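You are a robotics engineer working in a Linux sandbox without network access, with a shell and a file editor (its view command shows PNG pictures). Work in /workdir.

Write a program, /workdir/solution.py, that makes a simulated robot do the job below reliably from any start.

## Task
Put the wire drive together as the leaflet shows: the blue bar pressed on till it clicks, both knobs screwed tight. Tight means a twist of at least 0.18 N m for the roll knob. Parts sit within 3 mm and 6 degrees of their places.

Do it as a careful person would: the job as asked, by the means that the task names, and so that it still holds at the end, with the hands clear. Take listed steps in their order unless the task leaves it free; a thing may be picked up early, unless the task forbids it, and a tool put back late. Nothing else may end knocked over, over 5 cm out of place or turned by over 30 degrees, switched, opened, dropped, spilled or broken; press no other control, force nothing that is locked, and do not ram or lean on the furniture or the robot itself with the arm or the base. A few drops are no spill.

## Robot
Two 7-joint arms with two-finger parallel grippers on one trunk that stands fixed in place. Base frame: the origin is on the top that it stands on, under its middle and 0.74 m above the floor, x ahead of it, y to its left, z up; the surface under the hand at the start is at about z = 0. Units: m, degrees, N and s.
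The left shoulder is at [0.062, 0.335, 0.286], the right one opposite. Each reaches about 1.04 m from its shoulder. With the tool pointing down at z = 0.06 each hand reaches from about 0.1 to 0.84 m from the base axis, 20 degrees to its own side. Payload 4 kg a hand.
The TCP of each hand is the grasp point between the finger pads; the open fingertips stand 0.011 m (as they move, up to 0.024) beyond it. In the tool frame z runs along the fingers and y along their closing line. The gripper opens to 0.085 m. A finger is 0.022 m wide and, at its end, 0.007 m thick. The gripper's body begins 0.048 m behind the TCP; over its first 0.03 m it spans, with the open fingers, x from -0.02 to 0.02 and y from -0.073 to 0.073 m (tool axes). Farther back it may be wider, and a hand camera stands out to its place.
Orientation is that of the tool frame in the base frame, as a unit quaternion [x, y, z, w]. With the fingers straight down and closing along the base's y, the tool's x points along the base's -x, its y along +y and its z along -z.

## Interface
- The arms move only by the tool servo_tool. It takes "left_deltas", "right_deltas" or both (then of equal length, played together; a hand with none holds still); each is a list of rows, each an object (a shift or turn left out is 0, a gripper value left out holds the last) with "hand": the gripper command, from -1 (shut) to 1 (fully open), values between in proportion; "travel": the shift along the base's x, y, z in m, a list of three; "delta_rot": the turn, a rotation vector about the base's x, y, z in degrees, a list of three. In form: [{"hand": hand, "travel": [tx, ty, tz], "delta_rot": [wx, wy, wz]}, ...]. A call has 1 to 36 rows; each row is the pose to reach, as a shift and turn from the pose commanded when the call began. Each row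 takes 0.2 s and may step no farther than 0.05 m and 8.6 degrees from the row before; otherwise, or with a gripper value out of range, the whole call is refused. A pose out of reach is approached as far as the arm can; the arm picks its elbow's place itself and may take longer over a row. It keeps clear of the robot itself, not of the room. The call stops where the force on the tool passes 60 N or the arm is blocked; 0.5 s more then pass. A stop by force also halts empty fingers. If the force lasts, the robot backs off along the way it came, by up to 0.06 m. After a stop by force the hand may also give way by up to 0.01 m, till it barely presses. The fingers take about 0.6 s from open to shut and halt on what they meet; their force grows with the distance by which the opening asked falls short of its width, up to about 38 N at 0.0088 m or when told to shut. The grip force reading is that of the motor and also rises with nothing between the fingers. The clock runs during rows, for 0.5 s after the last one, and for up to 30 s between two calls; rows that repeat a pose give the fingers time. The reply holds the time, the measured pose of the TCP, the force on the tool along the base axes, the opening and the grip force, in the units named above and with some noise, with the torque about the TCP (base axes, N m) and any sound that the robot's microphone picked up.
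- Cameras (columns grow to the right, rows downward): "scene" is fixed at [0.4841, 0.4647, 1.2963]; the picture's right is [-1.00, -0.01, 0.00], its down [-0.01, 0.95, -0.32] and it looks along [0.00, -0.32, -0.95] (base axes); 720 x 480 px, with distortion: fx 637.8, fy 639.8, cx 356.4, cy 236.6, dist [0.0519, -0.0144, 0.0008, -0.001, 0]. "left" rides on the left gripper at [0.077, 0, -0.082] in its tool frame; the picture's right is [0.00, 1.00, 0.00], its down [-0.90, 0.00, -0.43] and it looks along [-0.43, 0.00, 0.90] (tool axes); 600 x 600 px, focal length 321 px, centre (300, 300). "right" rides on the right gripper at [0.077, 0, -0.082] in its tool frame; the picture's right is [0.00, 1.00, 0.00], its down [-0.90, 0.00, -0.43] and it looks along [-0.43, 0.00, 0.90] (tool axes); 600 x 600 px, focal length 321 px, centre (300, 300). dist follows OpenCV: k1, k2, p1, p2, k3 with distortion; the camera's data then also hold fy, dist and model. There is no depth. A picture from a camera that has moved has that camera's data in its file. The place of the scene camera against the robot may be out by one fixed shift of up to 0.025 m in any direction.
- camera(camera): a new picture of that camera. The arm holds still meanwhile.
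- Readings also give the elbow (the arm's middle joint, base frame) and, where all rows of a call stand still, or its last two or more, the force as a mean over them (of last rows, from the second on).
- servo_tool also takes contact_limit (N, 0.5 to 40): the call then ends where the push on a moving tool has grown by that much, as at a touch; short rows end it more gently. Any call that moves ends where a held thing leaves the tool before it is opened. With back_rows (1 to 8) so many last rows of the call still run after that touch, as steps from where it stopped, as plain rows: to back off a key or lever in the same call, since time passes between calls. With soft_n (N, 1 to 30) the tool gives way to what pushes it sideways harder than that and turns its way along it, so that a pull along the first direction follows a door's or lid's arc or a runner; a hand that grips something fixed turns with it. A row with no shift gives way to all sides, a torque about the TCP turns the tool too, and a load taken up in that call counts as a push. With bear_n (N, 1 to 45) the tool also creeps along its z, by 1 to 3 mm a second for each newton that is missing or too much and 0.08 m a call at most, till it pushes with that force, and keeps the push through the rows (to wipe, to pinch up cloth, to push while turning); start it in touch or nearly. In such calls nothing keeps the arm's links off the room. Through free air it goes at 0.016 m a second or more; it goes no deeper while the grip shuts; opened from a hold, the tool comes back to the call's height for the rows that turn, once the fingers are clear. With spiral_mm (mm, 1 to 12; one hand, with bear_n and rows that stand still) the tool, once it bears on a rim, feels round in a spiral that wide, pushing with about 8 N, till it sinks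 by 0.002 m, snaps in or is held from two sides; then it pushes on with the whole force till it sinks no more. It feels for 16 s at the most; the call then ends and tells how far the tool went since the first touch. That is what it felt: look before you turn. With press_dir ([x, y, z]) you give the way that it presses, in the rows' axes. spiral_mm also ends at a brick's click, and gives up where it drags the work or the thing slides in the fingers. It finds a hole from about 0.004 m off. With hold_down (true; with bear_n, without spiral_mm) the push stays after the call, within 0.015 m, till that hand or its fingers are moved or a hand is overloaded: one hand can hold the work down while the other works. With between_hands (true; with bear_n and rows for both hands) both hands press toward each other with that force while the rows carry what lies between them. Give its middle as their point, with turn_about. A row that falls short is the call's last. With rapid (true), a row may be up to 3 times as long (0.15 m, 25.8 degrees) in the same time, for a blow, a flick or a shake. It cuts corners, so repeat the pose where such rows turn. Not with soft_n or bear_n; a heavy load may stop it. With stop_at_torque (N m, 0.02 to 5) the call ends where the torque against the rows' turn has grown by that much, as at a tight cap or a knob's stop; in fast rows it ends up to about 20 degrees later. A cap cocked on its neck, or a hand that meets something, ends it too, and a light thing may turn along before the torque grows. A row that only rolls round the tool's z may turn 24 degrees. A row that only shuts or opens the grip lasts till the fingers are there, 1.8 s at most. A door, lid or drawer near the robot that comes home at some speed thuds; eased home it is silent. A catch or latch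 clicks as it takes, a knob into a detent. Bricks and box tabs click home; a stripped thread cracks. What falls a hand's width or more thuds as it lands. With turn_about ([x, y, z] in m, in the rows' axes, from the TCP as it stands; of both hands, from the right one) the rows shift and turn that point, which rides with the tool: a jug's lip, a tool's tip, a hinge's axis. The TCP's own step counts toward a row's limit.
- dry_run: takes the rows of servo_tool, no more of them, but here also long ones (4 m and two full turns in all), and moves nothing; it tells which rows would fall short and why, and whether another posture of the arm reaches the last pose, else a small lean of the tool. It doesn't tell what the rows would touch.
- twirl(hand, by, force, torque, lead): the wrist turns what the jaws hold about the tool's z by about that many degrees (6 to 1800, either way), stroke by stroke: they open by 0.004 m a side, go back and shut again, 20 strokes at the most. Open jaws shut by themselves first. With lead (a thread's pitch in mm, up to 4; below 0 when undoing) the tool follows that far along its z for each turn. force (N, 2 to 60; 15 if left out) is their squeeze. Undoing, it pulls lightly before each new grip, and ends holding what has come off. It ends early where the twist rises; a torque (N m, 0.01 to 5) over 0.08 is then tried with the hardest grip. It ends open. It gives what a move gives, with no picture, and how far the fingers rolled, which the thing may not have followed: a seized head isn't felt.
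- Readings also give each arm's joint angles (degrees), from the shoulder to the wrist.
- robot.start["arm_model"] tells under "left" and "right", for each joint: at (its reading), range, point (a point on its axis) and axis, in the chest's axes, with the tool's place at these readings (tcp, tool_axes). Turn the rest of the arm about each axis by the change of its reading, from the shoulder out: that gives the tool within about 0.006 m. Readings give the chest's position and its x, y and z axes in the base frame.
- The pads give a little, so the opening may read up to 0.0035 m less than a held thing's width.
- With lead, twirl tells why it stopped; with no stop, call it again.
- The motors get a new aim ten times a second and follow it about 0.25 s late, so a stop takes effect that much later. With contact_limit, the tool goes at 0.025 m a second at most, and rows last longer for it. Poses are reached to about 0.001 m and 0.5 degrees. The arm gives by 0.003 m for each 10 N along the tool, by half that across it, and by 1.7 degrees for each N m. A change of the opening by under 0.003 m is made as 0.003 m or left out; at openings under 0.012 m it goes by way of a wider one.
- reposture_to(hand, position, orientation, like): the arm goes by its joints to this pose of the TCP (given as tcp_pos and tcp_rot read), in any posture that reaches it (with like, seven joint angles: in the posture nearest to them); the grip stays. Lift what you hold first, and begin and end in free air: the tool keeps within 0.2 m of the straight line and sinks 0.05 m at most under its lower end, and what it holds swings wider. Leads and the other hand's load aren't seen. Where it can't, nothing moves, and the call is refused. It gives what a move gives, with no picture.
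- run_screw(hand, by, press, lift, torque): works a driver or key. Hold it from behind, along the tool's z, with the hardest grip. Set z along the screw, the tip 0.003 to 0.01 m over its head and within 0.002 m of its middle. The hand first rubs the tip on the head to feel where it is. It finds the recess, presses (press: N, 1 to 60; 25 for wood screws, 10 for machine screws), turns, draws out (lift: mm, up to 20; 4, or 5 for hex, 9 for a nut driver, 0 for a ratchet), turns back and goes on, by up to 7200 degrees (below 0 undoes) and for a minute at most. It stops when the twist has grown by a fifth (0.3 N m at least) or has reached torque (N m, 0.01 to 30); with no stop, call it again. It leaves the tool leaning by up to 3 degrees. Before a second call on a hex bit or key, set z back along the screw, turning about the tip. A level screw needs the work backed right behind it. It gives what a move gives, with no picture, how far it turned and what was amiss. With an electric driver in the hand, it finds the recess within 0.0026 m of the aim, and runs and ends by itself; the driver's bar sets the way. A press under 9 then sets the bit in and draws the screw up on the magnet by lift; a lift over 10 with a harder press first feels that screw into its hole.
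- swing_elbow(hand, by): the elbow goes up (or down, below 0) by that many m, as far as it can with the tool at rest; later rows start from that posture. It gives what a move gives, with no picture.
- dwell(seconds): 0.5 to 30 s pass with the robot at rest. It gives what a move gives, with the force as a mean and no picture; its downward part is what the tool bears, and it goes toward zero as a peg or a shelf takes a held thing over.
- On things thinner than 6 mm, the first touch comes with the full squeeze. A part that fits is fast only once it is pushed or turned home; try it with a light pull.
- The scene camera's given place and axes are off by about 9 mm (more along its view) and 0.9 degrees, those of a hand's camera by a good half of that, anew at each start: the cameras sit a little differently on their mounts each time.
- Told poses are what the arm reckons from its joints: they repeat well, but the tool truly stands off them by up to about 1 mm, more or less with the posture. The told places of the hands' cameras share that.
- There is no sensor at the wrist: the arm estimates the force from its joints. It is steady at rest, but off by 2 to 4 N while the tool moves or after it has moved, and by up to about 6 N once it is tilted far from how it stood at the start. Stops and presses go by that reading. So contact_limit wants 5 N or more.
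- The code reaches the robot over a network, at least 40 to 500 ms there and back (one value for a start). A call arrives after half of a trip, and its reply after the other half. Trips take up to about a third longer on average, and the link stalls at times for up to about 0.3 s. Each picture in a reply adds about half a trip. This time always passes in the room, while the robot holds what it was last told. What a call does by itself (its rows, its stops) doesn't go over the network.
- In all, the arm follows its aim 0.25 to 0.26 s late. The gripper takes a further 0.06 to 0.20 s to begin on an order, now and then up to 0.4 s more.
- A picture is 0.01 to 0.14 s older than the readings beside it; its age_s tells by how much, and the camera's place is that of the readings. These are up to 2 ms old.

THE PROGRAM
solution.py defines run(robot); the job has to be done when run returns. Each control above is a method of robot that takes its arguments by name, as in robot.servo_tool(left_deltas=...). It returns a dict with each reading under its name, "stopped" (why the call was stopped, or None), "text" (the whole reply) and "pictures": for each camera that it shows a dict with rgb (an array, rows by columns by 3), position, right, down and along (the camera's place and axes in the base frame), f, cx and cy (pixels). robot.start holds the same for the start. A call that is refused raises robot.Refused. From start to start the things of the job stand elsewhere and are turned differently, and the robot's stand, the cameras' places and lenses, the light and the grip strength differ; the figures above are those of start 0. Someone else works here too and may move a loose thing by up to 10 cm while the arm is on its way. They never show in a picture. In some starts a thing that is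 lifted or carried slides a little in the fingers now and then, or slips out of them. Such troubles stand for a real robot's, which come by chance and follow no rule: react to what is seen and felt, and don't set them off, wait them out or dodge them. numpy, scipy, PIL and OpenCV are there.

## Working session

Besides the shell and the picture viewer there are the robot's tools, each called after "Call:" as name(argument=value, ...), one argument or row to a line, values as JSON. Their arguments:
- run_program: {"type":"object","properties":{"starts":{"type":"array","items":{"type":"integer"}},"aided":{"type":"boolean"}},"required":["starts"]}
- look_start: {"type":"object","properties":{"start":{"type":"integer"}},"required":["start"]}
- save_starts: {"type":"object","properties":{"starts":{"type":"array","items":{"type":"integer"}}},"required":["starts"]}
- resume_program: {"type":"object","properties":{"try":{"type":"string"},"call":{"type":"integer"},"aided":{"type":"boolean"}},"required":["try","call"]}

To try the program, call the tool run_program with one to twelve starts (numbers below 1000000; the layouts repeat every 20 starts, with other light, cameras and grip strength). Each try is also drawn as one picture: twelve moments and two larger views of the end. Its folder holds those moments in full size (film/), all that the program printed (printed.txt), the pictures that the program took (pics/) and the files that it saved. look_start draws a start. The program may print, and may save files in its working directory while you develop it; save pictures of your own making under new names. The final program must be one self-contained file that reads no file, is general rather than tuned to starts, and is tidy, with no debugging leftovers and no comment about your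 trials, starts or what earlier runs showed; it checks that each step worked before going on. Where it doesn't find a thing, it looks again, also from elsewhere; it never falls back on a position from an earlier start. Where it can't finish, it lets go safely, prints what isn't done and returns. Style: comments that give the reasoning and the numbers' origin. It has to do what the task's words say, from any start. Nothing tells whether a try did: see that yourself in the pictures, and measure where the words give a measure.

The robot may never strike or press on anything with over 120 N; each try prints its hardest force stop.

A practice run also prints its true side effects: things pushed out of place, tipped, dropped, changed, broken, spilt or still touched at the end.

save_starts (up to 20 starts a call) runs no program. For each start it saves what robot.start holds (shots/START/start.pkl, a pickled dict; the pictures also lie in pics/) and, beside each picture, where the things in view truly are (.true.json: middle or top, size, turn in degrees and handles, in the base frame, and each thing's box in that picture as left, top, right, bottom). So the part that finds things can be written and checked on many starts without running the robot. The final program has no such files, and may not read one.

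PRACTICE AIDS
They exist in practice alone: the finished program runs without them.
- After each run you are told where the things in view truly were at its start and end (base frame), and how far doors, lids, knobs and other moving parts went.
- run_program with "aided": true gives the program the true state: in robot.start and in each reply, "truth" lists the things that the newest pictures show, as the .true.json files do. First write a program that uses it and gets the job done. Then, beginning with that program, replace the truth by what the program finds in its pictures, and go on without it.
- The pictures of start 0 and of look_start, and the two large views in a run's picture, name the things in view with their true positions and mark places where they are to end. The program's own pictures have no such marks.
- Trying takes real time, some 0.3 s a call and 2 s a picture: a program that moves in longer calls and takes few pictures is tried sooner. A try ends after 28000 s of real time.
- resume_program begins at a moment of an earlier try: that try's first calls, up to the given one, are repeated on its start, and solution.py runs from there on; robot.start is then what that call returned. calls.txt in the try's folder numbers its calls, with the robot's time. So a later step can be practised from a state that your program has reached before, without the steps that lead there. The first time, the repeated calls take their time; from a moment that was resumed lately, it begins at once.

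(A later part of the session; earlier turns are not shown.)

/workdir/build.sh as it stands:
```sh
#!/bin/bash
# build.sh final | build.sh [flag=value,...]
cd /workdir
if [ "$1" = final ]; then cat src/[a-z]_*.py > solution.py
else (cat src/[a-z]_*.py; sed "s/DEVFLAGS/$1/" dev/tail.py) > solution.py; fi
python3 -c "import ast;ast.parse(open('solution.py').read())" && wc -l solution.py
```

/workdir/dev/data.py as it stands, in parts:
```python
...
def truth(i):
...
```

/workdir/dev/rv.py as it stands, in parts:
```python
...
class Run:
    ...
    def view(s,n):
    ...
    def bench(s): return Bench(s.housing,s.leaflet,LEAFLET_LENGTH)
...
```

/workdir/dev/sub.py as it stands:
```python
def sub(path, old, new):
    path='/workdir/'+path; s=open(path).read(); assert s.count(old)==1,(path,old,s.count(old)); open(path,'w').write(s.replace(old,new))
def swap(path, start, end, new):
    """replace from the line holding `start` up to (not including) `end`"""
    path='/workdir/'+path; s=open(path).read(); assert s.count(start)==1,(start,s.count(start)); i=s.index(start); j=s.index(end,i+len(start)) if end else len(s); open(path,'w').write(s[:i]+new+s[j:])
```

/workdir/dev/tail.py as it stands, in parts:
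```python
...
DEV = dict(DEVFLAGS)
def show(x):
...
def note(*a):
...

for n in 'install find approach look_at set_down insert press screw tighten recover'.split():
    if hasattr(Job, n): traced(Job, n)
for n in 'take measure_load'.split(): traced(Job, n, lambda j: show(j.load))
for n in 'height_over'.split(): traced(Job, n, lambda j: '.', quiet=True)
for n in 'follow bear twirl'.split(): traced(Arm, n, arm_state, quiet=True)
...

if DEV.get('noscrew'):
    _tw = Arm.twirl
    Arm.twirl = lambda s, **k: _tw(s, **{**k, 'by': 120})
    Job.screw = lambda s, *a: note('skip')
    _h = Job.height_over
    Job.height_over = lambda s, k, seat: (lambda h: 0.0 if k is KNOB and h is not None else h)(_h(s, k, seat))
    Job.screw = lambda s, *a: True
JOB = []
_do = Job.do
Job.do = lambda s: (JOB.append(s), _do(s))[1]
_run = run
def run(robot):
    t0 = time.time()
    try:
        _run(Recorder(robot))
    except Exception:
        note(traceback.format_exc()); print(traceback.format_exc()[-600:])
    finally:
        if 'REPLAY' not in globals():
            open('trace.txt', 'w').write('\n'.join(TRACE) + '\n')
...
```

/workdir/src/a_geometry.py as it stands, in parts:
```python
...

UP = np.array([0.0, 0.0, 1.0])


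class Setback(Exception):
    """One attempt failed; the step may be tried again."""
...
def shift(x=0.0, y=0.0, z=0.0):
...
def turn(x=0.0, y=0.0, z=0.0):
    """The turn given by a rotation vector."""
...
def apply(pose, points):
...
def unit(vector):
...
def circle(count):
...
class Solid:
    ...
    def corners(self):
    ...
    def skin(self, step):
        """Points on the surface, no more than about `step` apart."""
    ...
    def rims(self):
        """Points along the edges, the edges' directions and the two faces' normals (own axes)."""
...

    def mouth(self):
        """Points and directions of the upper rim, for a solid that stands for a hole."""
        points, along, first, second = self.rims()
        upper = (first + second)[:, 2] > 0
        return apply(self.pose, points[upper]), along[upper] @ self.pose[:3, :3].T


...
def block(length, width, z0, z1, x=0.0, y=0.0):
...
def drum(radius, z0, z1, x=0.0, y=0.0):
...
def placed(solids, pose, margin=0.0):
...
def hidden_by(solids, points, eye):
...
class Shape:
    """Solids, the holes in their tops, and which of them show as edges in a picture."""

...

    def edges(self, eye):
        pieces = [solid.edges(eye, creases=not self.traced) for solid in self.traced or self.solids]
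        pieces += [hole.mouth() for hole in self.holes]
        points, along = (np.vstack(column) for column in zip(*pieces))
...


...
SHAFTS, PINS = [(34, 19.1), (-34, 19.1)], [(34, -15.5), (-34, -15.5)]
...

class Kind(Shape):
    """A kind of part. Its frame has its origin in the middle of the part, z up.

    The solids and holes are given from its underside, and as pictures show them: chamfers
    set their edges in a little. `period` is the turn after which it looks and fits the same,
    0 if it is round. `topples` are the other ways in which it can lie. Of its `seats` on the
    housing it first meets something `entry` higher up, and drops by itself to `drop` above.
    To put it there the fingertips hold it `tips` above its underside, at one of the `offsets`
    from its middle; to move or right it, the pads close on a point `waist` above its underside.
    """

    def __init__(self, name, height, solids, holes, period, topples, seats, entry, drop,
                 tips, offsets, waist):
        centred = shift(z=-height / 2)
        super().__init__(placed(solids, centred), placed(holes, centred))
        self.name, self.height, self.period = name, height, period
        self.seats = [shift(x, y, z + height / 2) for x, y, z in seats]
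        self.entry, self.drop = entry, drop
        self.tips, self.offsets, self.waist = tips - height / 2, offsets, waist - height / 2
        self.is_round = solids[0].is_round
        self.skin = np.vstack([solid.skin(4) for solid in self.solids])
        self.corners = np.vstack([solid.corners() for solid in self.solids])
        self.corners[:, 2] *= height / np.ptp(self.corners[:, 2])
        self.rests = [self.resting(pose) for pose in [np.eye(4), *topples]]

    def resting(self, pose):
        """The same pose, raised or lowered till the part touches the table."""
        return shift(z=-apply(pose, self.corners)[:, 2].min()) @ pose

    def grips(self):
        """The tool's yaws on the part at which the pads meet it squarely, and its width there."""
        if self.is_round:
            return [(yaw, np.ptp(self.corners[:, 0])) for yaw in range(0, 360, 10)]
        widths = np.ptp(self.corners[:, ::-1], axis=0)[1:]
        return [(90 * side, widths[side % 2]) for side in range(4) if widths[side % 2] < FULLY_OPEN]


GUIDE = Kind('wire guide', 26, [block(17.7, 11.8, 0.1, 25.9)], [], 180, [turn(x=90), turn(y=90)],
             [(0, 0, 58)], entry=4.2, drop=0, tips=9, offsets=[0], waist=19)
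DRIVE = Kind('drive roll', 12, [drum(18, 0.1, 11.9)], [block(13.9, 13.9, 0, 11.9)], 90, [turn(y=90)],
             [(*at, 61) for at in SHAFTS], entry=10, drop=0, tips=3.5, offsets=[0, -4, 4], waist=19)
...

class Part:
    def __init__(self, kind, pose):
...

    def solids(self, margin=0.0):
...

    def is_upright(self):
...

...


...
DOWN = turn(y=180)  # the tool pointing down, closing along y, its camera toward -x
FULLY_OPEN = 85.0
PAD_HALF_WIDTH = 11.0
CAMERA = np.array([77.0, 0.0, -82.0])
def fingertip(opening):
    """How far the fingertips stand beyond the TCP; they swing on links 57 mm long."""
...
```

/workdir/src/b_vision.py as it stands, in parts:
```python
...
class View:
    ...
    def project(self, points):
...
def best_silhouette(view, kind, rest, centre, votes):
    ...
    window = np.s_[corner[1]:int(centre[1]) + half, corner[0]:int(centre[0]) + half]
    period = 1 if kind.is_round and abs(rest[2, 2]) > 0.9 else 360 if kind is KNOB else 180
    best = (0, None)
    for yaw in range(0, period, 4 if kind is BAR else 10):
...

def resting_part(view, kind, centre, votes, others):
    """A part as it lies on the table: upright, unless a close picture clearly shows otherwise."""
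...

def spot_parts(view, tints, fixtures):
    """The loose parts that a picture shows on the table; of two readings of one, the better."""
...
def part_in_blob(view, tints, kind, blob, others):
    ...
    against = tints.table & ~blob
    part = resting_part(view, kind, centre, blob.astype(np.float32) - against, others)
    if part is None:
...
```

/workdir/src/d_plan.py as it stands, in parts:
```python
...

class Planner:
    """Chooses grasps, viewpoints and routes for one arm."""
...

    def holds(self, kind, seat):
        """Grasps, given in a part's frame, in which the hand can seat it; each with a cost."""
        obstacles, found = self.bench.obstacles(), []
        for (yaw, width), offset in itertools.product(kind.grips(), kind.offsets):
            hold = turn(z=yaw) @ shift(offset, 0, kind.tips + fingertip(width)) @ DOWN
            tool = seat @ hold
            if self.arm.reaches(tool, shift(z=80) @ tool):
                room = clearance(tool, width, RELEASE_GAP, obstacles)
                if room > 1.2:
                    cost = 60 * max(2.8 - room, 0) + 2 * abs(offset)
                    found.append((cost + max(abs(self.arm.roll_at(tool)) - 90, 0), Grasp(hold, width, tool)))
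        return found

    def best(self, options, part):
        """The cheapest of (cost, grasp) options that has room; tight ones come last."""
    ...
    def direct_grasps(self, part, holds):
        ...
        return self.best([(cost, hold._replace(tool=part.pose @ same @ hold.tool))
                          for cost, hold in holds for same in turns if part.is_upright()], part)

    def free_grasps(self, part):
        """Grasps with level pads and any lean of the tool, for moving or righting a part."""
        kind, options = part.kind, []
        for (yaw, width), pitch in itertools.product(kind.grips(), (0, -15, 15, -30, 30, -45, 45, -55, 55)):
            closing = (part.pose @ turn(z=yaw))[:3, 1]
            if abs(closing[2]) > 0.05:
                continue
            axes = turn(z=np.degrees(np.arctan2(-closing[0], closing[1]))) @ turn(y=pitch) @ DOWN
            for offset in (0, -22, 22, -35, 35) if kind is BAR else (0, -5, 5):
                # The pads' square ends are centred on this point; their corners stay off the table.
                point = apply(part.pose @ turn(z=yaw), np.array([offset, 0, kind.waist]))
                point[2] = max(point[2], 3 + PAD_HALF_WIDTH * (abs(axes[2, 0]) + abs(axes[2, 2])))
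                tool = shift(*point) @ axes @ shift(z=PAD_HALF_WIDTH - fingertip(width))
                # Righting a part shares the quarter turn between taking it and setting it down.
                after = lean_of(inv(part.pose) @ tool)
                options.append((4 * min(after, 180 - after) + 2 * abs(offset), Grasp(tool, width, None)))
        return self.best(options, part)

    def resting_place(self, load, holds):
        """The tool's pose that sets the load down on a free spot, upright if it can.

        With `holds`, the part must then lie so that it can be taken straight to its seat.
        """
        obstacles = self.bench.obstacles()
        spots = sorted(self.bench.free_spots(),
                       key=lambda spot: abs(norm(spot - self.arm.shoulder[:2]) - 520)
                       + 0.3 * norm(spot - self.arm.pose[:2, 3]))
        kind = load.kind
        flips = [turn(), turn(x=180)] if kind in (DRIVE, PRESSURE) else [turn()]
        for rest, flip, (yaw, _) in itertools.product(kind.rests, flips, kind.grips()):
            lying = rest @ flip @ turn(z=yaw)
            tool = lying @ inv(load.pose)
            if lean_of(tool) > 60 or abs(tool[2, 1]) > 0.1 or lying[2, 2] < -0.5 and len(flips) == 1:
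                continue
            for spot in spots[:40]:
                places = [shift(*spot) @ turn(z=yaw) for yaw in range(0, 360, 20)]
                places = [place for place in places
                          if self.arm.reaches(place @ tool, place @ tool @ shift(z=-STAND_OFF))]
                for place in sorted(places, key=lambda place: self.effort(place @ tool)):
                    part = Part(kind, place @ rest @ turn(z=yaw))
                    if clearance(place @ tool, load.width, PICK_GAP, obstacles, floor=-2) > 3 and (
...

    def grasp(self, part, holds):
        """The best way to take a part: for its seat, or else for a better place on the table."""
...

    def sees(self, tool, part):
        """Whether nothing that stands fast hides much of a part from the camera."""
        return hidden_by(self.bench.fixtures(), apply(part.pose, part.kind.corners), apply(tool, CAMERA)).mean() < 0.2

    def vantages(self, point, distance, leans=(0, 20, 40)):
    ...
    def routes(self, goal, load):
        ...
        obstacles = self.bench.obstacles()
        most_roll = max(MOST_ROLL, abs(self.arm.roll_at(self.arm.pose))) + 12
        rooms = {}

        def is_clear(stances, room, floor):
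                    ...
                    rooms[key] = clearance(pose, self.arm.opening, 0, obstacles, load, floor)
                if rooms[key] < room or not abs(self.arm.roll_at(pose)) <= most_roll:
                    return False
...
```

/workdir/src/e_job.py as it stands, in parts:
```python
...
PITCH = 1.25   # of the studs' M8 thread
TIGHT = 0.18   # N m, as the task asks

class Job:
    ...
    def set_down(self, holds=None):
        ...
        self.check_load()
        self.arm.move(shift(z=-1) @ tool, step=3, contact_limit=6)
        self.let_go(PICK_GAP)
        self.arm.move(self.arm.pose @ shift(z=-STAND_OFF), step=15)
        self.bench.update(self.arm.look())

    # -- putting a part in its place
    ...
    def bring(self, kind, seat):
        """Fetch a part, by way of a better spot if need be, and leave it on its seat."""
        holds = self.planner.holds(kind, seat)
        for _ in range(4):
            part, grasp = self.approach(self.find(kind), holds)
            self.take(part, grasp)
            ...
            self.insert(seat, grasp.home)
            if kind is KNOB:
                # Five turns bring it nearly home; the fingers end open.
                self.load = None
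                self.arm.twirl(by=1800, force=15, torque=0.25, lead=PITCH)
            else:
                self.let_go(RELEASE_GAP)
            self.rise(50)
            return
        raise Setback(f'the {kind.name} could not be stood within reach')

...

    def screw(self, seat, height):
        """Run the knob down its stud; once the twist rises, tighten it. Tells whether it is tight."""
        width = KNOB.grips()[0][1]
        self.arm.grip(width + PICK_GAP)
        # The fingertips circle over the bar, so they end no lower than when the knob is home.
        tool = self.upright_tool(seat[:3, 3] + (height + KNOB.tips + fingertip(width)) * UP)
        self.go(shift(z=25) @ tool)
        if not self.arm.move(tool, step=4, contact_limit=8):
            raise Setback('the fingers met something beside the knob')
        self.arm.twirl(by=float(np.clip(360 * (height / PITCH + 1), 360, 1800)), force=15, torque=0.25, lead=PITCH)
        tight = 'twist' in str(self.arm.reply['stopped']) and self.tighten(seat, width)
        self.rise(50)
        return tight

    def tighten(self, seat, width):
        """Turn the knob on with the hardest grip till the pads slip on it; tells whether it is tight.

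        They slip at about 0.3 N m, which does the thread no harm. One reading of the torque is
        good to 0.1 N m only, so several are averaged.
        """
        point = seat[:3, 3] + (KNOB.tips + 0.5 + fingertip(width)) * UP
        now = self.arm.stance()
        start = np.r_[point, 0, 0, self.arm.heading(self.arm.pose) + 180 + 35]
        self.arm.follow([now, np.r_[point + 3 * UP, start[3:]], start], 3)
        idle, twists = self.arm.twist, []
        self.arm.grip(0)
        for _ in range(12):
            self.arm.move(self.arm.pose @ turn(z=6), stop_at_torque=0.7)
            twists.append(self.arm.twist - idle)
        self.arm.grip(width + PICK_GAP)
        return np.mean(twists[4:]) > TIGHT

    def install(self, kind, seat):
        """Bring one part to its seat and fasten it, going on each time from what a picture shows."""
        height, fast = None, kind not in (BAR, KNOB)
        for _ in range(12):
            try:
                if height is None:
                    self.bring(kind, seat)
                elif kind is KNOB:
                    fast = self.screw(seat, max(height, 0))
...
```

View /workdir/pics/t.png

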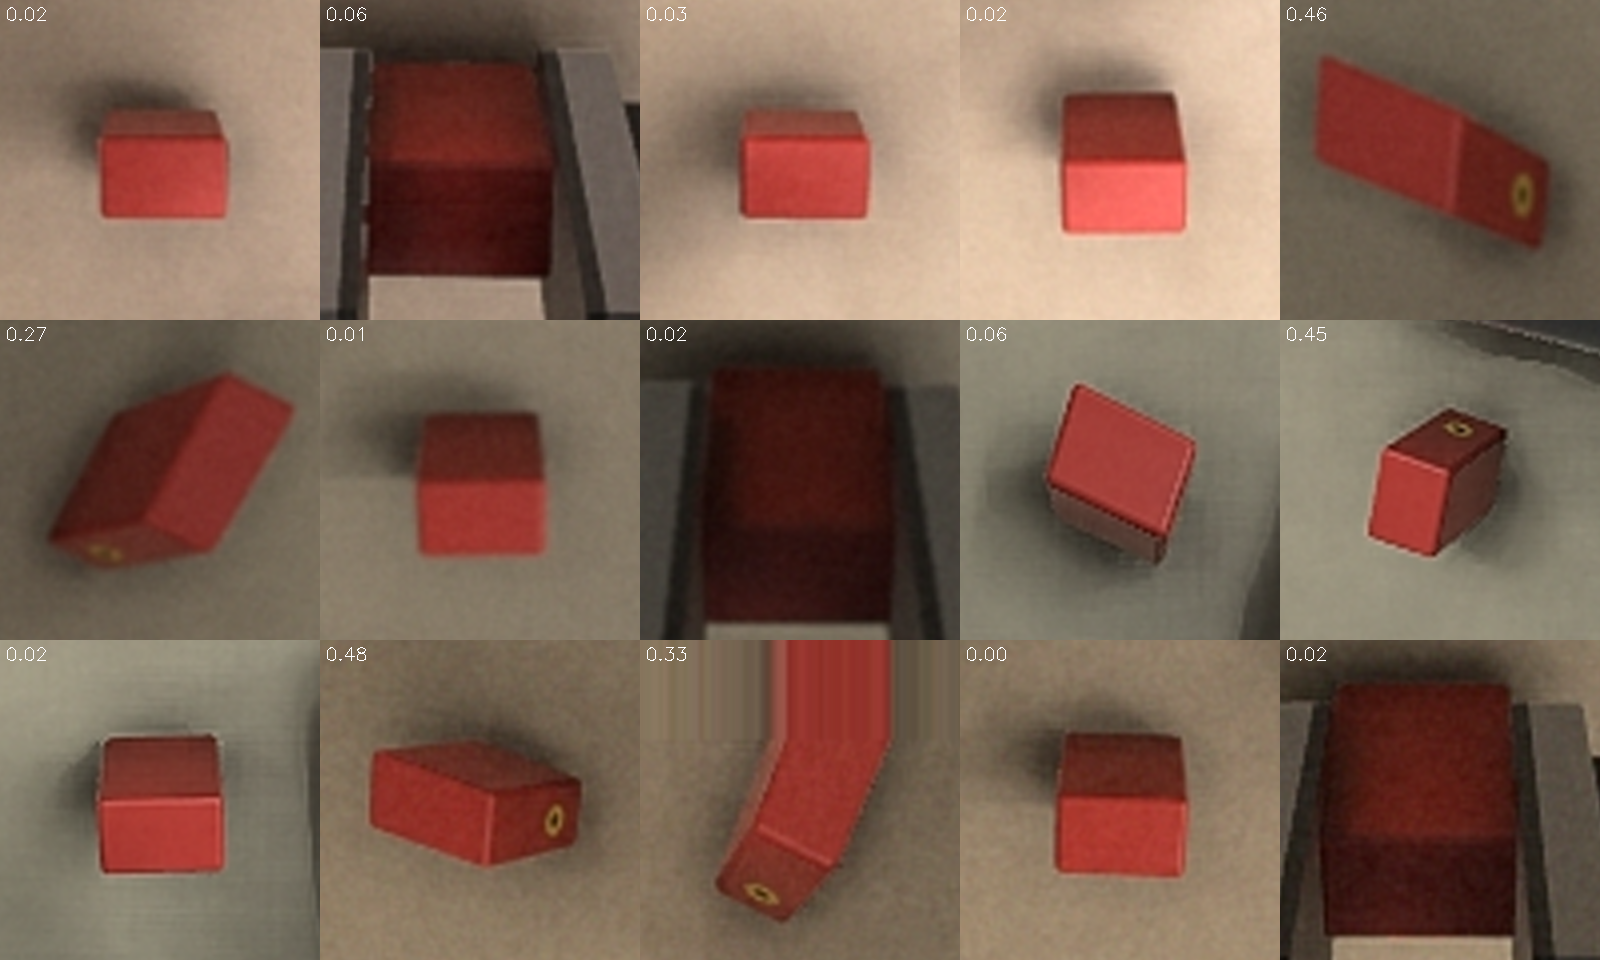

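```bash
cd /workdir && python3 - <<'EOF'
import sys; sys.path.insert(0,'dev')
from sub import *
sub('src/a_geometry.py','''    def mouth(self):
        """Points and directions of the upper rim, for a solid that stands for a hole."""
        points, along, first, second = self.rims()
        upper = (first + second)[:, 2] > 0
        return apply(self.pose, points[upper]), along[upper] @ self.pose[:3, :3].T
''','''    def mouths(self):
        """Points and directions of the two rims, for a solid that stands for a hole."""
        points, along, _, _ = self.rims()
        level = along[:, 2] == 0
        return apply(self.pose, points[level]), along[level] @ self.pose[:3, :3].T
''')
sub('src/a_geometry.py',"hole.mouth()","hole.mouths()")
sub('src/a_geometry.py',"the holes in their tops,","the holes through them,")
swap('src/a_geometry.py','class Kind(Shape):','class Part:','''class Kind(Shape):
    """A kind of part. Its frame has its origin in the middle of the part, z up.

    The solids and holes are given from its underside, and as pictures show them: chamfers
    set their edges in a little. `period` is the turn after which it looks and fits the same,
    0 if it is round. `topples` are the other ways in which it can lie. Of its `seats` on the
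    housing it first meets something `entry` higher up, and drops by itself to `drop` above.
    To put it there the fingertips hold it `tips` above its underside, at one of the `offsets`
    from its middle; to move or right it, the pads close on a point `waist` above its underside.
    """

    def __init__(self, name, height, solids, holes, period, topples, seats, entry, drop,
                 tips, offsets, waist):
        centred = shift(z=-height / 2)
        super().__init__(placed(solids, centred), placed(holes, centred))
        self.name, self.height, self.period = name, height, period
        self.seats = [shift(x, y, z + height / 2) for x, y, z in seats]
        self.entry, self.drop = entry, drop
        self.tips, self.offsets, self.waist = tips - height / 2, offsets, waist - height / 2
        self.is_round = solids[0].is_round
        self.skin = np.vstack([solid.skin(4) for solid in self.solids])
        self.corners = np.vstack([solid.corners() for solid in self.solids])
        self.corners[:, 2] *= height / np.ptp(self.corners[:, 2])
        self.rests = [self.resting(pose) for pose in [np.eye(4), *topples]]
        # A round part on its side may also be rolled by any angle.
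        self.lyings = np.array([rest @ turn(z=spin) for rest in self.rests
                                for spin in range(0, 360, 10 if self.is_round and abs(rest[2, 2]) < 0.9 else 360)])
        # The lines along which the pads can close squarely, and the part's width there.
        lines = circle(36) if self.is_round else np.vstack([np.eye(3), -np.eye(3)])
        widths = np.ptp(self.corners @ lines.T, axis=0)
        self.pinches = [(line, width) for line, width in zip(lines, widths) if width < FULLY_OPEN]

    def resting(self, pose):
        """The same pose, raised or lowered till the part touches the table."""
        return shift(z=-apply(pose, self.corners)[:, 2].min()) @ pose

    def quarter_turns(self, pose):
        """How often the hand must turn the part about a level closing line to right it.

        The bar is too long to be pinched by its ends, so from its side it goes on end first.
        """
        if pose[2, 2] > 0.9:
            return 0
        return 2 if pose[2, 2] < -0.9 or self is BAR and abs(pose[2, 1]) > 0.9 else 1


ANY_FACE = [turn(x=90), turn(x=-90), turn(y=90), turn(y=-90), turn(x=180)]
GUIDE = Kind('wire guide', 26, [block(17.7, 11.8, 0.1, 25.9)], [], 180, ANY_FACE,
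             [(0, 0, 58)], entry=4.2, drop=0, tips=9, offsets=[0], waist=19)
DRIVE = Kind('drive roll', 12, [drum(18, 0.1, 11.9)], [block(13.9, 13.9, 0.1, 11.9)], 90, [turn(y=90)],
             [(*at, 61) for at in SHAFTS], entry=10, drop=0, tips=3.5, offsets=[0, -4, 4], waist=19)
PRESSURE = Kind('pressure roll', 12, [drum(15, 0.45, 11.55)], [drum(6.2, 0.45, 11.55)], 0, [turn(y=90)],
                [(*at, 61) for at in PINS], entry=12.5, drop=0, tips=3.5, offsets=[0, -5, 5], waist=19)
BAR = Kind('keeper bar', 15.5, [block(92, 15.9, 0.3, 12.7), block(43.3, 7.9, 12.7, 15.1)],
           [drum(4, 0.3, 12.7, x) for x in (-34, 34)], 180, ANY_FACE,
           [(0, -15.5, 74)], entry=6.5, drop=2.5, tips=3, offsets=[0, -22, 22], waist=19)
KNOB = Kind('roll knob', 31, [drum(11.3, 0.5, 3.3), drum(7.7, 3.3, 16.9), drum(13.5, 16.9, 30.5)], [], 0,
            [turn(y=86), turn(y=-86), turn(y=180)],
            [(*at, 73) for at in SHAFTS], entry=7.5, drop=7.5, tips=19, offsets=[0], waist=24)
KINDS = [GUIDE, DRIVE, PRESSURE, BAR, KNOB]  # the leaflet's order
BUSH = np.array([9.0, 0.0, -4.0])  # the brass bush on the guide's narrow faces, nearer its underside


''')
sub('src/a_geometry.py',"FULLY_OPEN = 85.0\n","")
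sub('src/a_geometry.py',"UP = np.array([0.0, 0.0, 1.0])\n","UP = np.array([0.0, 0.0, 1.0])\nFULLY_OPEN = 85.0  # the gripper\n")
sub('src/b_vision.py',"    period = 1 if kind.is_round and abs(rest[2, 2]) > 0.9 else 360 if kind is KNOB else 180\n","    period = 1 if kind.is_round and abs(rest[2, 2]) > 0.9 else 180\n")
swap('src/b_vision.py','def resting_part(','def spot_parts(','''def bush_shown(view, tints, pose):
    """How much less red a guide is where this pose has its bush than at its other end."""
    bush = BUSH * [np.sign(apply(inv(pose), view.eye)[0]), 1, 1]
    ring = 2 * circle(8)[:, ::-1]
    here, there = view.sample(view.project(apply(pose, np.array([bush + ring, bush * [1, 1, -1] + ring]))), tints.red)
    return np.mean(there - here)


def resting_part(view, tints, kind, centre, votes, others):
    """A part as it lies on the table: upright, unless the picture clearly shows otherwise."""
    detail = view.detail_at(view.on_level(centre[None], kind.height / 2)[0])
    options = [best_silhouette(view, kind, rest, centre, votes)
               for rest in (kind.rests if detail > 0.6 else kind.rests[:1])]
    most, fits = max(gain for gain, _ in options), [(-np.inf, None)]
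    for gain, pose in options:
        if gain > 0.8 * most:
            pose, borne_out = fit_pose([view], kind, squared_up(view, kind, pose), (2, 2, 0, 0, 0, 6), others)
            part = Part(kind, pose)
            shown = in_sight(view, part, others)
            part.trust = borne_out * min(detail, 1.5) * shown ** 2
            part.dbg = (borne_out, detail, shown)
            if borne_out > 0.55 and shown > (0.4 if part.is_upright() else 0.7):
                bush = bush_shown(view, tints, pose) if kind is GUIDE else 0
                fits.append((borne_out + gain / most + 0.1 * part.is_upright() + 0.5 * bush, part))
    return max(fits, key=lambda fit: fit[0])[1]


''')
sub('src/b_vision.py',"part = resting_part(view, kind,","part = resting_part(view, tints, kind,")
swap('src/d_plan.py','    def holds(','    def best(','''    def holds(self, kind, seat):
        """Grasps, given in a part's frame, in which the hand can seat it; each with a cost."""
        obstacles, found = self.bench.obstacles(), []
        for (line, width), offset in itertools.product(kind.pinches, kind.offsets):
            hold = closing_along(line) @ shift(offset, 0, kind.tips + fingertip(width)) @ DOWN
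            tool = seat @ hold
            if line[2] == 0 and self.arm.reaches(tool, shift(z=80) @ tool):
                room = clearance(tool, width, RELEASE_GAP, obstacles)
                if room > 1.2:
                    cost = 60 * max(2.8 - room, 0) + 2 * abs(offset)
                    found.append((cost + max(abs(self.arm.roll_at(tool)) - 90, 0), Grasp(hold, width, tool)))
        return found

''')
sub('src/d_plan.py','''class Planner:''','''def closing_along(line):
    """The yaw that lays y along a level line."""
    return turn(z=np.degrees(np.arctan2(-line[0], line[1])))


def landings(load):
    """The tool's poses that put its load down at the origin, with the quarter turns then left.

    The pads must be level and clear of the table, and the tool may lean by 60 degrees.
    """
    tools = load.kind.lyings @ inv(load.pose)
    lowest = tools[:, 2, 3] + fingertip(load.width) * tools[:, 2, 2] - PAD_HALF_WIDTH * np.abs(tools[:, 2, 0])
    fit = (tools[:, 2, 2] < -0.5) & (np.abs(tools[:, 2, 1]) < 0.1) & (lowest > 1.2)
    return sorted(((load.kind.quarter_turns(tool @ load.pose), tool) for tool in tools[fit]),
                  key=lambda landing: landing[0])


class Planner:''')
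swap('src/d_plan.py','    def free_grasps(','    def grasp(','''    def free_grasps(self, part):
        """Grasps with level pads and a leaning tool, for moving a part or turning it toward upright."""
        kind, options = part.kind, []
        turns_left = max(kind.quarter_turns(part.pose) - 1, 0)
        pitches = (0, -15, 15, -30, 30, -45, 45, -55, 55)
        offsets = (0, -22, 22, -35, 35) if kind is BAR else (0, -5, 5, -8, 8, -11, 11)
        for line, width in kind.pinches:
            closing = part.pose[:3, :3] @ line
            waist = apply(part.pose, kind.waist * (UP - line[2] * line))
            for pitch, offset in itertools.product(pitches, offsets) if abs(closing[2]) < 0.09 else ():
                axes = closing_along(closing) @ turn(y=pitch) @ DOWN
                # The pads' square ends are centred on this point; their corners stay off the table.
                point = waist + offset * np.cross(closing, UP)
                point[2] = max(point[2], 3 + PAD_HALF_WIDTH * (abs(axes[2, 0]) + abs(axes[2, 2])))
                tool = shift(*point) @ axes @ shift(z=PAD_HALF_WIDTH - fingertip(width))
                for turns, landing in landings(Load(kind, inv(tool) @ part.pose, width, 0))[:1]:
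                    if turns <= turns_left:
                        options.append((4 * lean_of(landing) + 3 * abs(offset), Grasp(tool, width, None)))
        return self.best(options, part)

    def resting_place(self, load, holds):
        """The tool's pose that sets the load down on a free spot, as nearly upright as it can.

        With `holds`, the part must then lie so that the next grasp can take it on from there.
        """
        obstacles = self.bench.obstacles()
        spots = sorted(self.bench.free_spots(),
                       key=lambda spot: abs(norm(spot - self.arm.shoulder[:2]) - 520)
                       + 0.3 * norm(spot - self.arm.pose[:2, 3]))
        for (turns, landing), spot in itertools.product(landings(load)[:1], spots[:40]):
            tools = [shift(*spot) @ turn(z=yaw) @ landing for yaw in range(0, 360, 20)]
            tools = [tool for tool in tools if self.arm.reaches(tool, tool @ shift(z=-STAND_OFF))]
            for tool in sorted(tools, key=self.effort):
                if clearance(tool, load.width, PICK_GAP, obstacles, load, floor=-4) > 3.5:
                    part = Part(load.kind, tool @ load.pose)
                    if not holds or next(self.free_grasps(part) if turns else self.direct_grasps(part, holds), None):
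                        return tool
        return None

''')
sub('src/d_plan.py','''        """Whether nothing that stands fast hides much of a part from the camera."""
        return hidden_by(self.bench.fixtures(), apply(part.pose, part.kind.corners), apply(tool, CAMERA)).mean() < 0.2
''','''        """Whether the camera has a fair view of a part; of the guide, that must include its bush."""
        eye = apply(tool, CAMERA)
        if part.kind is GUIDE and abs(unit(apply(inv(part.pose), eye))[0]) < 0.3:
            return False
        return hidden_by(self.bench.fixtures(), apply(part.pose, part.kind.corners), eye).mean() < 0.2
''')
sub('src/d_plan.py',"        most_roll = max(MOST_ROLL, abs(self.arm.roll_at(self.arm.pose))) + 12\n","")
sub('src/d_plan.py',"not abs(self.arm.roll_at(pose)) <= most_roll:","self.arm.roll_at(pose) == np.inf:")
sub('src/e_job.py','''        self.arm.move(shift(z=-1) @ tool, step=3, contact_limit=6)
        self.let_go(PICK_GAP)
''','''        self.arm.move(shift(z=-1) @ tool, step=3, contact_limit=6)
        self.check_load()
        self.bench.loose.append(Part(self.load.kind, tool @ self.load.pose))
        self.let_go(PICK_GAP)
''')
swap('src/e_job.py','''            if kind is KNOB:
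                # Five''','''        raise Setback(f'the {kind.name} could not be stood''','''            if kind is KNOB:
                self.load = None
                return self.run_down(seat)
            self.let_go(RELEASE_GAP)
            self.rise(50)
            return kind is not BAR
''')
sub('src/e_job.py','''"""Fetch a part, by way of a better spot if need be, and leave it on its seat."""''','''"""Fetch a part, by way of better spots if need be, to its seat; tells whether it needs no more."""''')
sub('src/e_job.py',"        for _ in range(4):\n            part, grasp = self.approach","        for _ in range(5):\n            part, grasp = self.approach")
swap('src/e_job.py','    def screw(','    def install(','''    def screw(self, seat, height):
        """Take hold of a knob that stands on its stud, and run it down; tells whether it is tight."""
        self.arm.grip(KNOB_WIDTH + PICK_GAP)
        tool = self.upright_tool(seat[:3, 3] + (height + KNOB.tips + fingertip(KNOB_WIDTH)) * UP)
        self.go(shift(z=25) @ tool)
        if not self.arm.move(tool, step=4, contact_limit=8):
            raise Setback('the fingers met something beside the knob')
        return self.run_down(seat)

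    def run_down(self, seat):
        """Twirl the knob till the twist rises, then tighten it; tells whether it is tight."""
        home = seat[2, 3] + KNOB.tips + fingertip(KNOB_WIDTH)
        tight = False
        for _ in range(5):  # a call ends after a minute, some 2.5 of the 6 turns
            # The fingertips circle over the bar, so they follow no more than a turn past home.
            turns = (self.arm.pose[2, 3] - home) / PITCH + 1
            if turns < 0.3:
                break
            self.arm.twirl(by=float(min(360 * turns, 1800)), force=15, torque=0.25, lead=PITCH)
            if self.arm.reply['stopped']:
                tight = 'twist' in self.arm.reply['stopped'] and self.tighten(np.r_[seat[:2, 3], home + 0.5])
                break
        self.rise(50)
        return tight

    def tighten(self, point):
        """Turn the knob on with the hardest grip till the pads slip on it; tells whether it is tight.

        They slip at about 0.3 N m, which does the thread no harm. One reading of the torque is
        good to 0.1 N m only, so many are averaged, and set against those with open fingers.
        """
        def twists(count):
            readings = []
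            for _ in range(count):
                self.arm.move(pose_of(np.r_[point, 0, 0, self.arm.stance()[5] - 6]), stop_at_torque=0.7)
                readings.append(self.arm.twist)
            return readings

        start = np.r_[point, 0, 0, self.arm.heading(self.arm.pose) + 180 + 75]
        self.arm.follow([self.arm.stance(), np.r_[point + 3 * UP, start[3:]], start], 3)
        idle = twists(9)
        self.arm.grip(0)
        gripping = twists(15)[3:]
        self.arm.grip(KNOB_WIDTH + PICK_GAP)
        return np.mean(gripping) - np.mean(idle) > TIGHT

''')
sub('src/e_job.py',"                    self.bring(kind, seat)\n","                    fast = self.bring(kind, seat)\n")
sub('src/e_job.py',"TIGHT = 0.18 ","KNOB_WIDTH = KNOB.pinches[0][1]\nTIGHT = 0.18 ")
s=open('dev/tail.py').read()
i=s.index("if DEV.get('noscrew'):"); j=s.index("JOB = []")
s=s[:i]+'''if DEV.get('noscrew'):
    Job.run_down = lambda s, seat: (s.arm.twirl(by=240, force=15, torque=0.25, lead=PITCH), s.rise(50), True)[2]
    _h = Job.height_over
    Job.height_over = lambda s, k, seat: (lambda h: 0.0 if k is KNOB and h is not None else h)(_h(s, k, seat))
if DEV.get('drop'):
    # test harness: lose the load somewhere on the way, once for each part of these kinds
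    _follow, _dropped, _rng = Arm.follow, set(), np.random.default_rng(DEV.get('seed', 0) + int(time.time()))
    def follow(s, stances, step, **o):
        job = JOB[0]
        if job.load and step == 30 and len(job.steps) not in _dropped and job.load.kind.name[0] in DEV['drop'] and stances[-1][2] > 100:
            _dropped.add(len(job.steps)); poses = between(stances, step)
            lo, hi = DEV.get('where', (0.15, 0.7)); far = np.array([norm(p[:2, 3] - stances[0][:2]) for p in poses]); k = int(np.argmax(far >= far[-1] * _rng.uniform(lo, hi))) + 1
            rows = s.rows(poses[:k][:32] + [poses[min(k, len(poses) - 1)]])
            rows[s.side + '_deltas'][-2]['hand'] = rows[s.side + '_deltas'][-1]['hand'] = 0.2
            s.read(s.robot.servo_tool(**rows)); s.grip(0); note('DROPPED', show(s.pose))
            return False
        return _follow(s, stances, step, **o)
    Arm.follow = follow
'''+s[j:]
s=s.replace("'install find approach look_at set_down insert press screw tighten recover'","'install find approach look_at set_down insert press screw recover'")
s=s.replace("for n in 'height_over'.split()","for n in 'height_over tighten'.split()")
open('dev/tail.py','w').write(s)
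EOF
cat > dev/t_plan.py <<'EOF'
exec(open('/workdir/dev/rv.py').read())
# can every toppled part be righted, step by step, offline?
rng=np.random.default_rng(0)
for d in sys.argv[1:]:
    r=Run(d); b=r.bench(); st=int(d.split('start')[1])
    class R: start=r.tape[r.close[-1]-2][2]
    arm=Arm(R,r.side); P=Planner(arm,b); T=[t for t in truth(st) if t[0]!='leaflet']
    for kind in KINDS:
        holds=P.holds(kind,b.housing@kind.seats[0])
        for ri,rest in enumerate(kind.rests):
            out=[]
            for t in T[:3]:
                part=Part(kind,shift(*t[1][:2])@turn(z=rng.uniform(0,360))@rest); b.loose=[part]; t0=time.time(); n=0; s=''
                while n<5:
                    g=P.grasp(part,holds)
                    if g is None: s+='X'; break
                    if g.home is not None: s+='D'; break
                    b.loose=[]; L=Load(kind,inv(g.tool)@part.pose,g.width,1); tool=P.resting_place(L,holds); s+=f'{lean_of(g.tool):.0f}>{lean_of(tool):.0f} '
                    part=Part(kind,tool@L.pose); b.loose=[part]; n+=1
                out.append(f'{s} ({time.time()-t0:.0f}s)')
            print(kind.name,ri,out,flush=True)
EOF
python3 dev/t_plan.py 018_start0
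```

```text
wire guide 0 ['D (0s)', 'D (0s)', '0>0 D (0s)']
wire guide 1 ['X (0s)', '45>45 D (0s)', '45>45 D (0s)']
wire guide 2 ['X (0s)', 'X (0s)', '45>45 D (0s)']
wire guide 3 ['X (0s)', 'X (0s)', '45>45 D (0s)']
wire guide 4 ['X (0s)', '45>45 D (0s)', 'X (0s)']
wire guide 5 ['X (0s)', '45>45 X (4s)', '45>45 X (7s)']
drive roll 0 ['D (0s)', 'D (0s)', '0>0 D (1s)']
drive roll 1 ['X (0s)', '45>45 D (0s)', '45>45 D (0s)']
pressure roll 0 ['D (0s)', 'D (0s)', '0>0 D (2s)']
pressure roll 1 ['X (0s)', '45>45 D (1s)', '45>45 D (1s)']
keeper bar 0 ['D (0s)', 'D (0s)', '15>15 D (0s)']
keeper bar 1 ['X (0s)', '45>45 55>35 D (1s)', '45>45 45>45 D (0s)']
keeper bar 2 ['30>60 30>60 D (1s)', 'X (0s)', '45>45 45>45 D (0s)']
keeper bar 3 ['X (0s)', '55>35 D (0s)', 'X (0s)']
keeper bar 4 ['X (0s)', '30>60 D (0s)', '45>45 D (0s)']
keeper bar 5 ['X (0s)', '45>45 30>60 D (1s)', '45>45 30>60 D (1s)']
roll knob 0 ['D (0s)', 'D (0s)', 'D (0s)']
roll knob 1 ['X (0s)', 'X (0s)', '45>41 D (1s)']
roll knob 2 ['X (0s)', '45>41 D (1s)', '45>41 D (1s)']
roll knob 3 ['X (2s)', '45>49 X (6s)', '45>49 X (5s)']
```

```bash
cd /workdir && python3 - <<'EOF'
import sys; sys.path.insert(0,'dev')
from sub import *
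swap('src/d_plan.py','def landings(load):','class Planner:','''def landing(load):
    """The tool's pose that puts its load down at the origin, as nearly upright as it can, or None.

    The pads must be level, the hand clear of the table, and the tool may lean by 60 degrees.
    """
    tools = load.kind.lyings @ inv(load.pose)
    corners = hand_solids(load.width, PICK_GAP)[1]
    tools = [tool for tool in tools[(tools[:, 2, 2] < -0.49) & (np.abs(tools[:, 2, 1]) < 0.1)]
             if apply(tool, corners)[:, 2].min() > 1]
    return min(tools, key=lambda tool: load.kind.quarter_turns(tool @ load.pose), default=None)


''')
swap('src/d_plan.py','    def free_grasps(','    def sees(','''    def free_grasps(self, part, righting):
        """Grasps with level pads and a leaning tool, for giving a part a quarter turn or just moving it."""
        kind, options = part.kind, []
        turns_left = kind.quarter_turns(part.pose) - righting
        pitches = np.outer((35, 40, 45, 50, 55) if righting else (0, 15, 30, 45, 55), (-1, 1)).flat
        offsets = (0, -22, 22, -35, 35) if kind is BAR else (0, -5, 5, -8, 8, -11, 11)
        for (line, width), pitch, offset in itertools.product(kind.pinches, set(pitches), offsets):
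            closing = part.pose[:3, :3] @ line
            if abs(closing[2]) > 0.09:
                continue
            axes = closing_along(closing) @ turn(y=pitch) @ DOWN
            # The pads' square ends are centred on this point; their corners stay off the table.
            point = apply(part.pose, kind.waist * (UP - line[2] * line)) + offset * np.cross(closing, UP)
            point[2] = max(point[2], 3 + PAD_HALF_WIDTH * (abs(axes[2, 0]) + abs(axes[2, 2])))
            tool = shift(*point) @ axes @ shift(z=PAD_HALF_WIDTH - fingertip(width))
            load = Load(kind, inv(tool) @ part.pose, width, 0)
            after = landing(load)
            if after is not None and kind.quarter_turns(after @ load.pose) <= turns_left:
                options.append((4 * lean_of(after) + 3 * abs(offset), Grasp(tool, width, None)))
        return self.best(options, part)

    def onward_grasps(self, part, holds):
        """Grasps that take a part to its seat or, if it is not upright, a quarter turn nearer to that."""
        return self.direct_grasps(part, holds) if part.is_upright() else self.free_grasps(part, True)

    def resting_place(self, load, holds):
        """The tool's pose that sets the load down on a free spot, as nearly upright as it can.

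        With `holds`, the part must then lie so that the next grasp can take it onward.
        """
        obstacles, down = self.bench.obstacles(), landing(load)
        spots = sorted(self.bench.free_spots(),
                       key=lambda spot: abs(norm(spot - self.arm.shoulder[:2]) - 520)
                       + 0.3 * norm(spot - self.arm.pose[:2, 3]))
        for spot in spots[:40] if down is not None else ():
            tools = [shift(*spot) @ turn(z=yaw) @ down for yaw in range(0, 360, 20)]
            tools = [tool for tool in tools if self.arm.reaches(tool, tool @ shift(z=-STAND_OFF))]
            for tool in sorted(tools, key=self.effort):
                if clearance(tool, load.width, PICK_GAP, obstacles, load, floor=-8) > 7 and (
                        not holds or next(self.onward_grasps(Part(load.kind, tool @ load.pose), holds), None)):
                    return tool
        return None

    def grasp(self, part, holds):
        """The best way to take a part onward, or else to a better place on the table."""
        for grasp in itertools.chain(itertools.islice(self.onward_grasps(part, holds), 6),
                                     itertools.islice(self.free_grasps(part, False), 6)):
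            load = Load(part.kind, inv(grasp.tool) @ part.pose, grasp.width, 0)
            if grasp.home is not None or self.resting_place(load, holds) is not None:
                return grasp
        return None

''')
sub('src/d_plan.py',"for cost, hold in holds for same in turns if part.is_upright()], part)","for cost, hold in holds for same in turns], part)")
EOF
python3 dev/t_plan.py 018_start0 > /tmp/a.txt & python3 dev/t_plan.py 018_start4 > /tmp/b.txt; wait; cat /tmp/a.txt /tmp/b.txt
```

```text
wire guide 0 ['D (0s)', 'D (0s)', '0>0 D (0s)']
wire guide 1 ['0>0 45>45 D (1s)', '45>45 D (0s)', '45>45 D (0s)']
wire guide 2 ['0>0 45>45 D (2s)', '0>0 45>45 D (2s)', '45>45 D (0s)']
wire guide 3 ['0>0 45>45 D (3s)', '0>0 45>45 D (3s)', '45>45 D (0s)']
wire guide 4 ['0>0 35>55 D (1s)', '45>45 D (0s)', '15>15 40>50 D (2s)']
wire guide 5 ['0>0 45>45 45>45 D (4s)', '45>45 40>50 D (3s)', '45>45 45>45 D (7s)']
drive roll 0 ['D (0s)', 'D (0s)', '0>0 D (1s)']
drive roll 1 ['0>0 45>45 D (3s)', '45>45 D (1s)', '45>45 D (1s)']
pressure roll 0 ['D (1s)', 'D (1s)', '0>0 D (2s)']
pressure roll 1 ['0>0 45>45 D (4s)', '45>45 D (2s)', '45>45 D (1s)']
keeper bar 0 ['D (0s)', 'D (0s)', '15>15 D (0s)']
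keeper bar 1 ['0>0 35>55 35>55 D (1s)', '45>45 55>35 D (1s)', '45>45 45>45 D (1s)']
keeper bar 2 ['35>55 35>55 D (1s)', '0>0 35>55 35>55 D (1s)', '45>45 45>45 D (1s)']
keeper bar 3 ['0>0 35>55 D (1s)', '55>35 D (0s)', '0>0 45>45 D (1s)']
keeper bar 4 ['0>0 45>45 D (1s)', '35>55 D (0s)', '50>40 D (0s)']
keeper bar 5 ['0>0 35>55 35>55 D (1s)', '45>45 35>55 D (1s)', '45>45 35>55 D (1s)']
roll knob 0 ['D (1s)', 'D (1s)', 'D (1s)']
roll knob 1 ['0>0 35>51 D (2s)', '0>0 40>46 D (2s)', '45>41 D (1s)']
roll knob 2 ['0>0 40>46 D (2s)', '45>41 D (1s)', '45>41 D (1s)']
roll knob 3 ['35>59 35>51 D (10s)', '45>49 35>51 D (11s)', '45>49 35>51 D (11s)']
wire guide 0 ['D (0s)', 'D (0s)', 'D (0s)']
wire guide 1 ['0>0 40>50 D (2s)', '15>15 35>55 D (1s)', '40>50 D (0s)']
wire guide 2 ['0>0 40>50 D (2s)', '45>45 D (0s)', '45>45 D (0s)']
wire guide 3 ['45>45 D (0s)', '45>45 D (0s)', '35>55 D (0s)']
wire guide 4 ['0>0 45>45 D (1s)', '0>0 55>35 D (1s)', '0>0 45>45 D (1s)']
wire guide 5 ['55>35 35>55 D (1s)', '45>45 45>45 D (1s)', '45>45 40>50 D (0s)']
drive roll 0 ['D (0s)', 'D (0s)', 'D (0s)']
drive roll 1 ['0>0 40>50 D (1s)', '0>0 55>35 D (1s)', '35>55 D (0s)']
pressure roll 0 ['D (1s)', 'D (1s)', 'D (1s)']
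pressure roll 1 ['40>50 D (1s)', 'X (0s)', '35>55 D (1s)']
keeper bar 0 ['D (0s)', 'D (0s)', 'D (0s)']
keeper bar 1 ['35>55 35>55 D (1s)', '35>55 35>55 D (1s)', '45>45 35>55 D (0s)']
keeper bar 2 ['40>50 35>55 D (1s)', '45>45 35>55 D (0s)', '45>45 35>55 D (0s)']
keeper bar 3 ['0>0 40>50 D (1s)', '0>0 55>35 D (0s)', '45>45 D (0s)']
keeper bar 4 ['0>0 35>55 D (0s)', '55>35 D (0s)', '55>35 D (0s)']
keeper bar 5 ['40>50 35>55 D (1s)', '15>15 55>35 55>35 D (1s)', '35>55 35>55 D (0s)']
roll knob 0 ['D (1s)', 'D (1s)', 'D (1s)']
roll knob 1 ['35>51 D (1s)', '45>41 D (1s)', '0>0 40>46 D (2s)']
roll knob 2 ['0>0 40>46 D (2s)', 'X (0s)', '40>46 D (1s)']
roll knob 3 ['45>49 40>46 D (3s)', '45>49 40>46 D (3s)', '45>49 40>46 D (3s)']
```

```bash
cd /workdir && python3 - <<'EOF'
import sys; sys.path.insert(0,'dev')
from sub import *
sub('src/a_geometry.py',"lines = circle(36) if self.is_round else np.vstack([np.eye(3), -np.eye(3)])","lines = np.vstack([circle(36 if self.is_round else 4), UP, -UP])")
EOF
./build.sh "noscrew=1,drop='wkr',where=(0.1,0.5)"
```

```text
1692 solution.py
```

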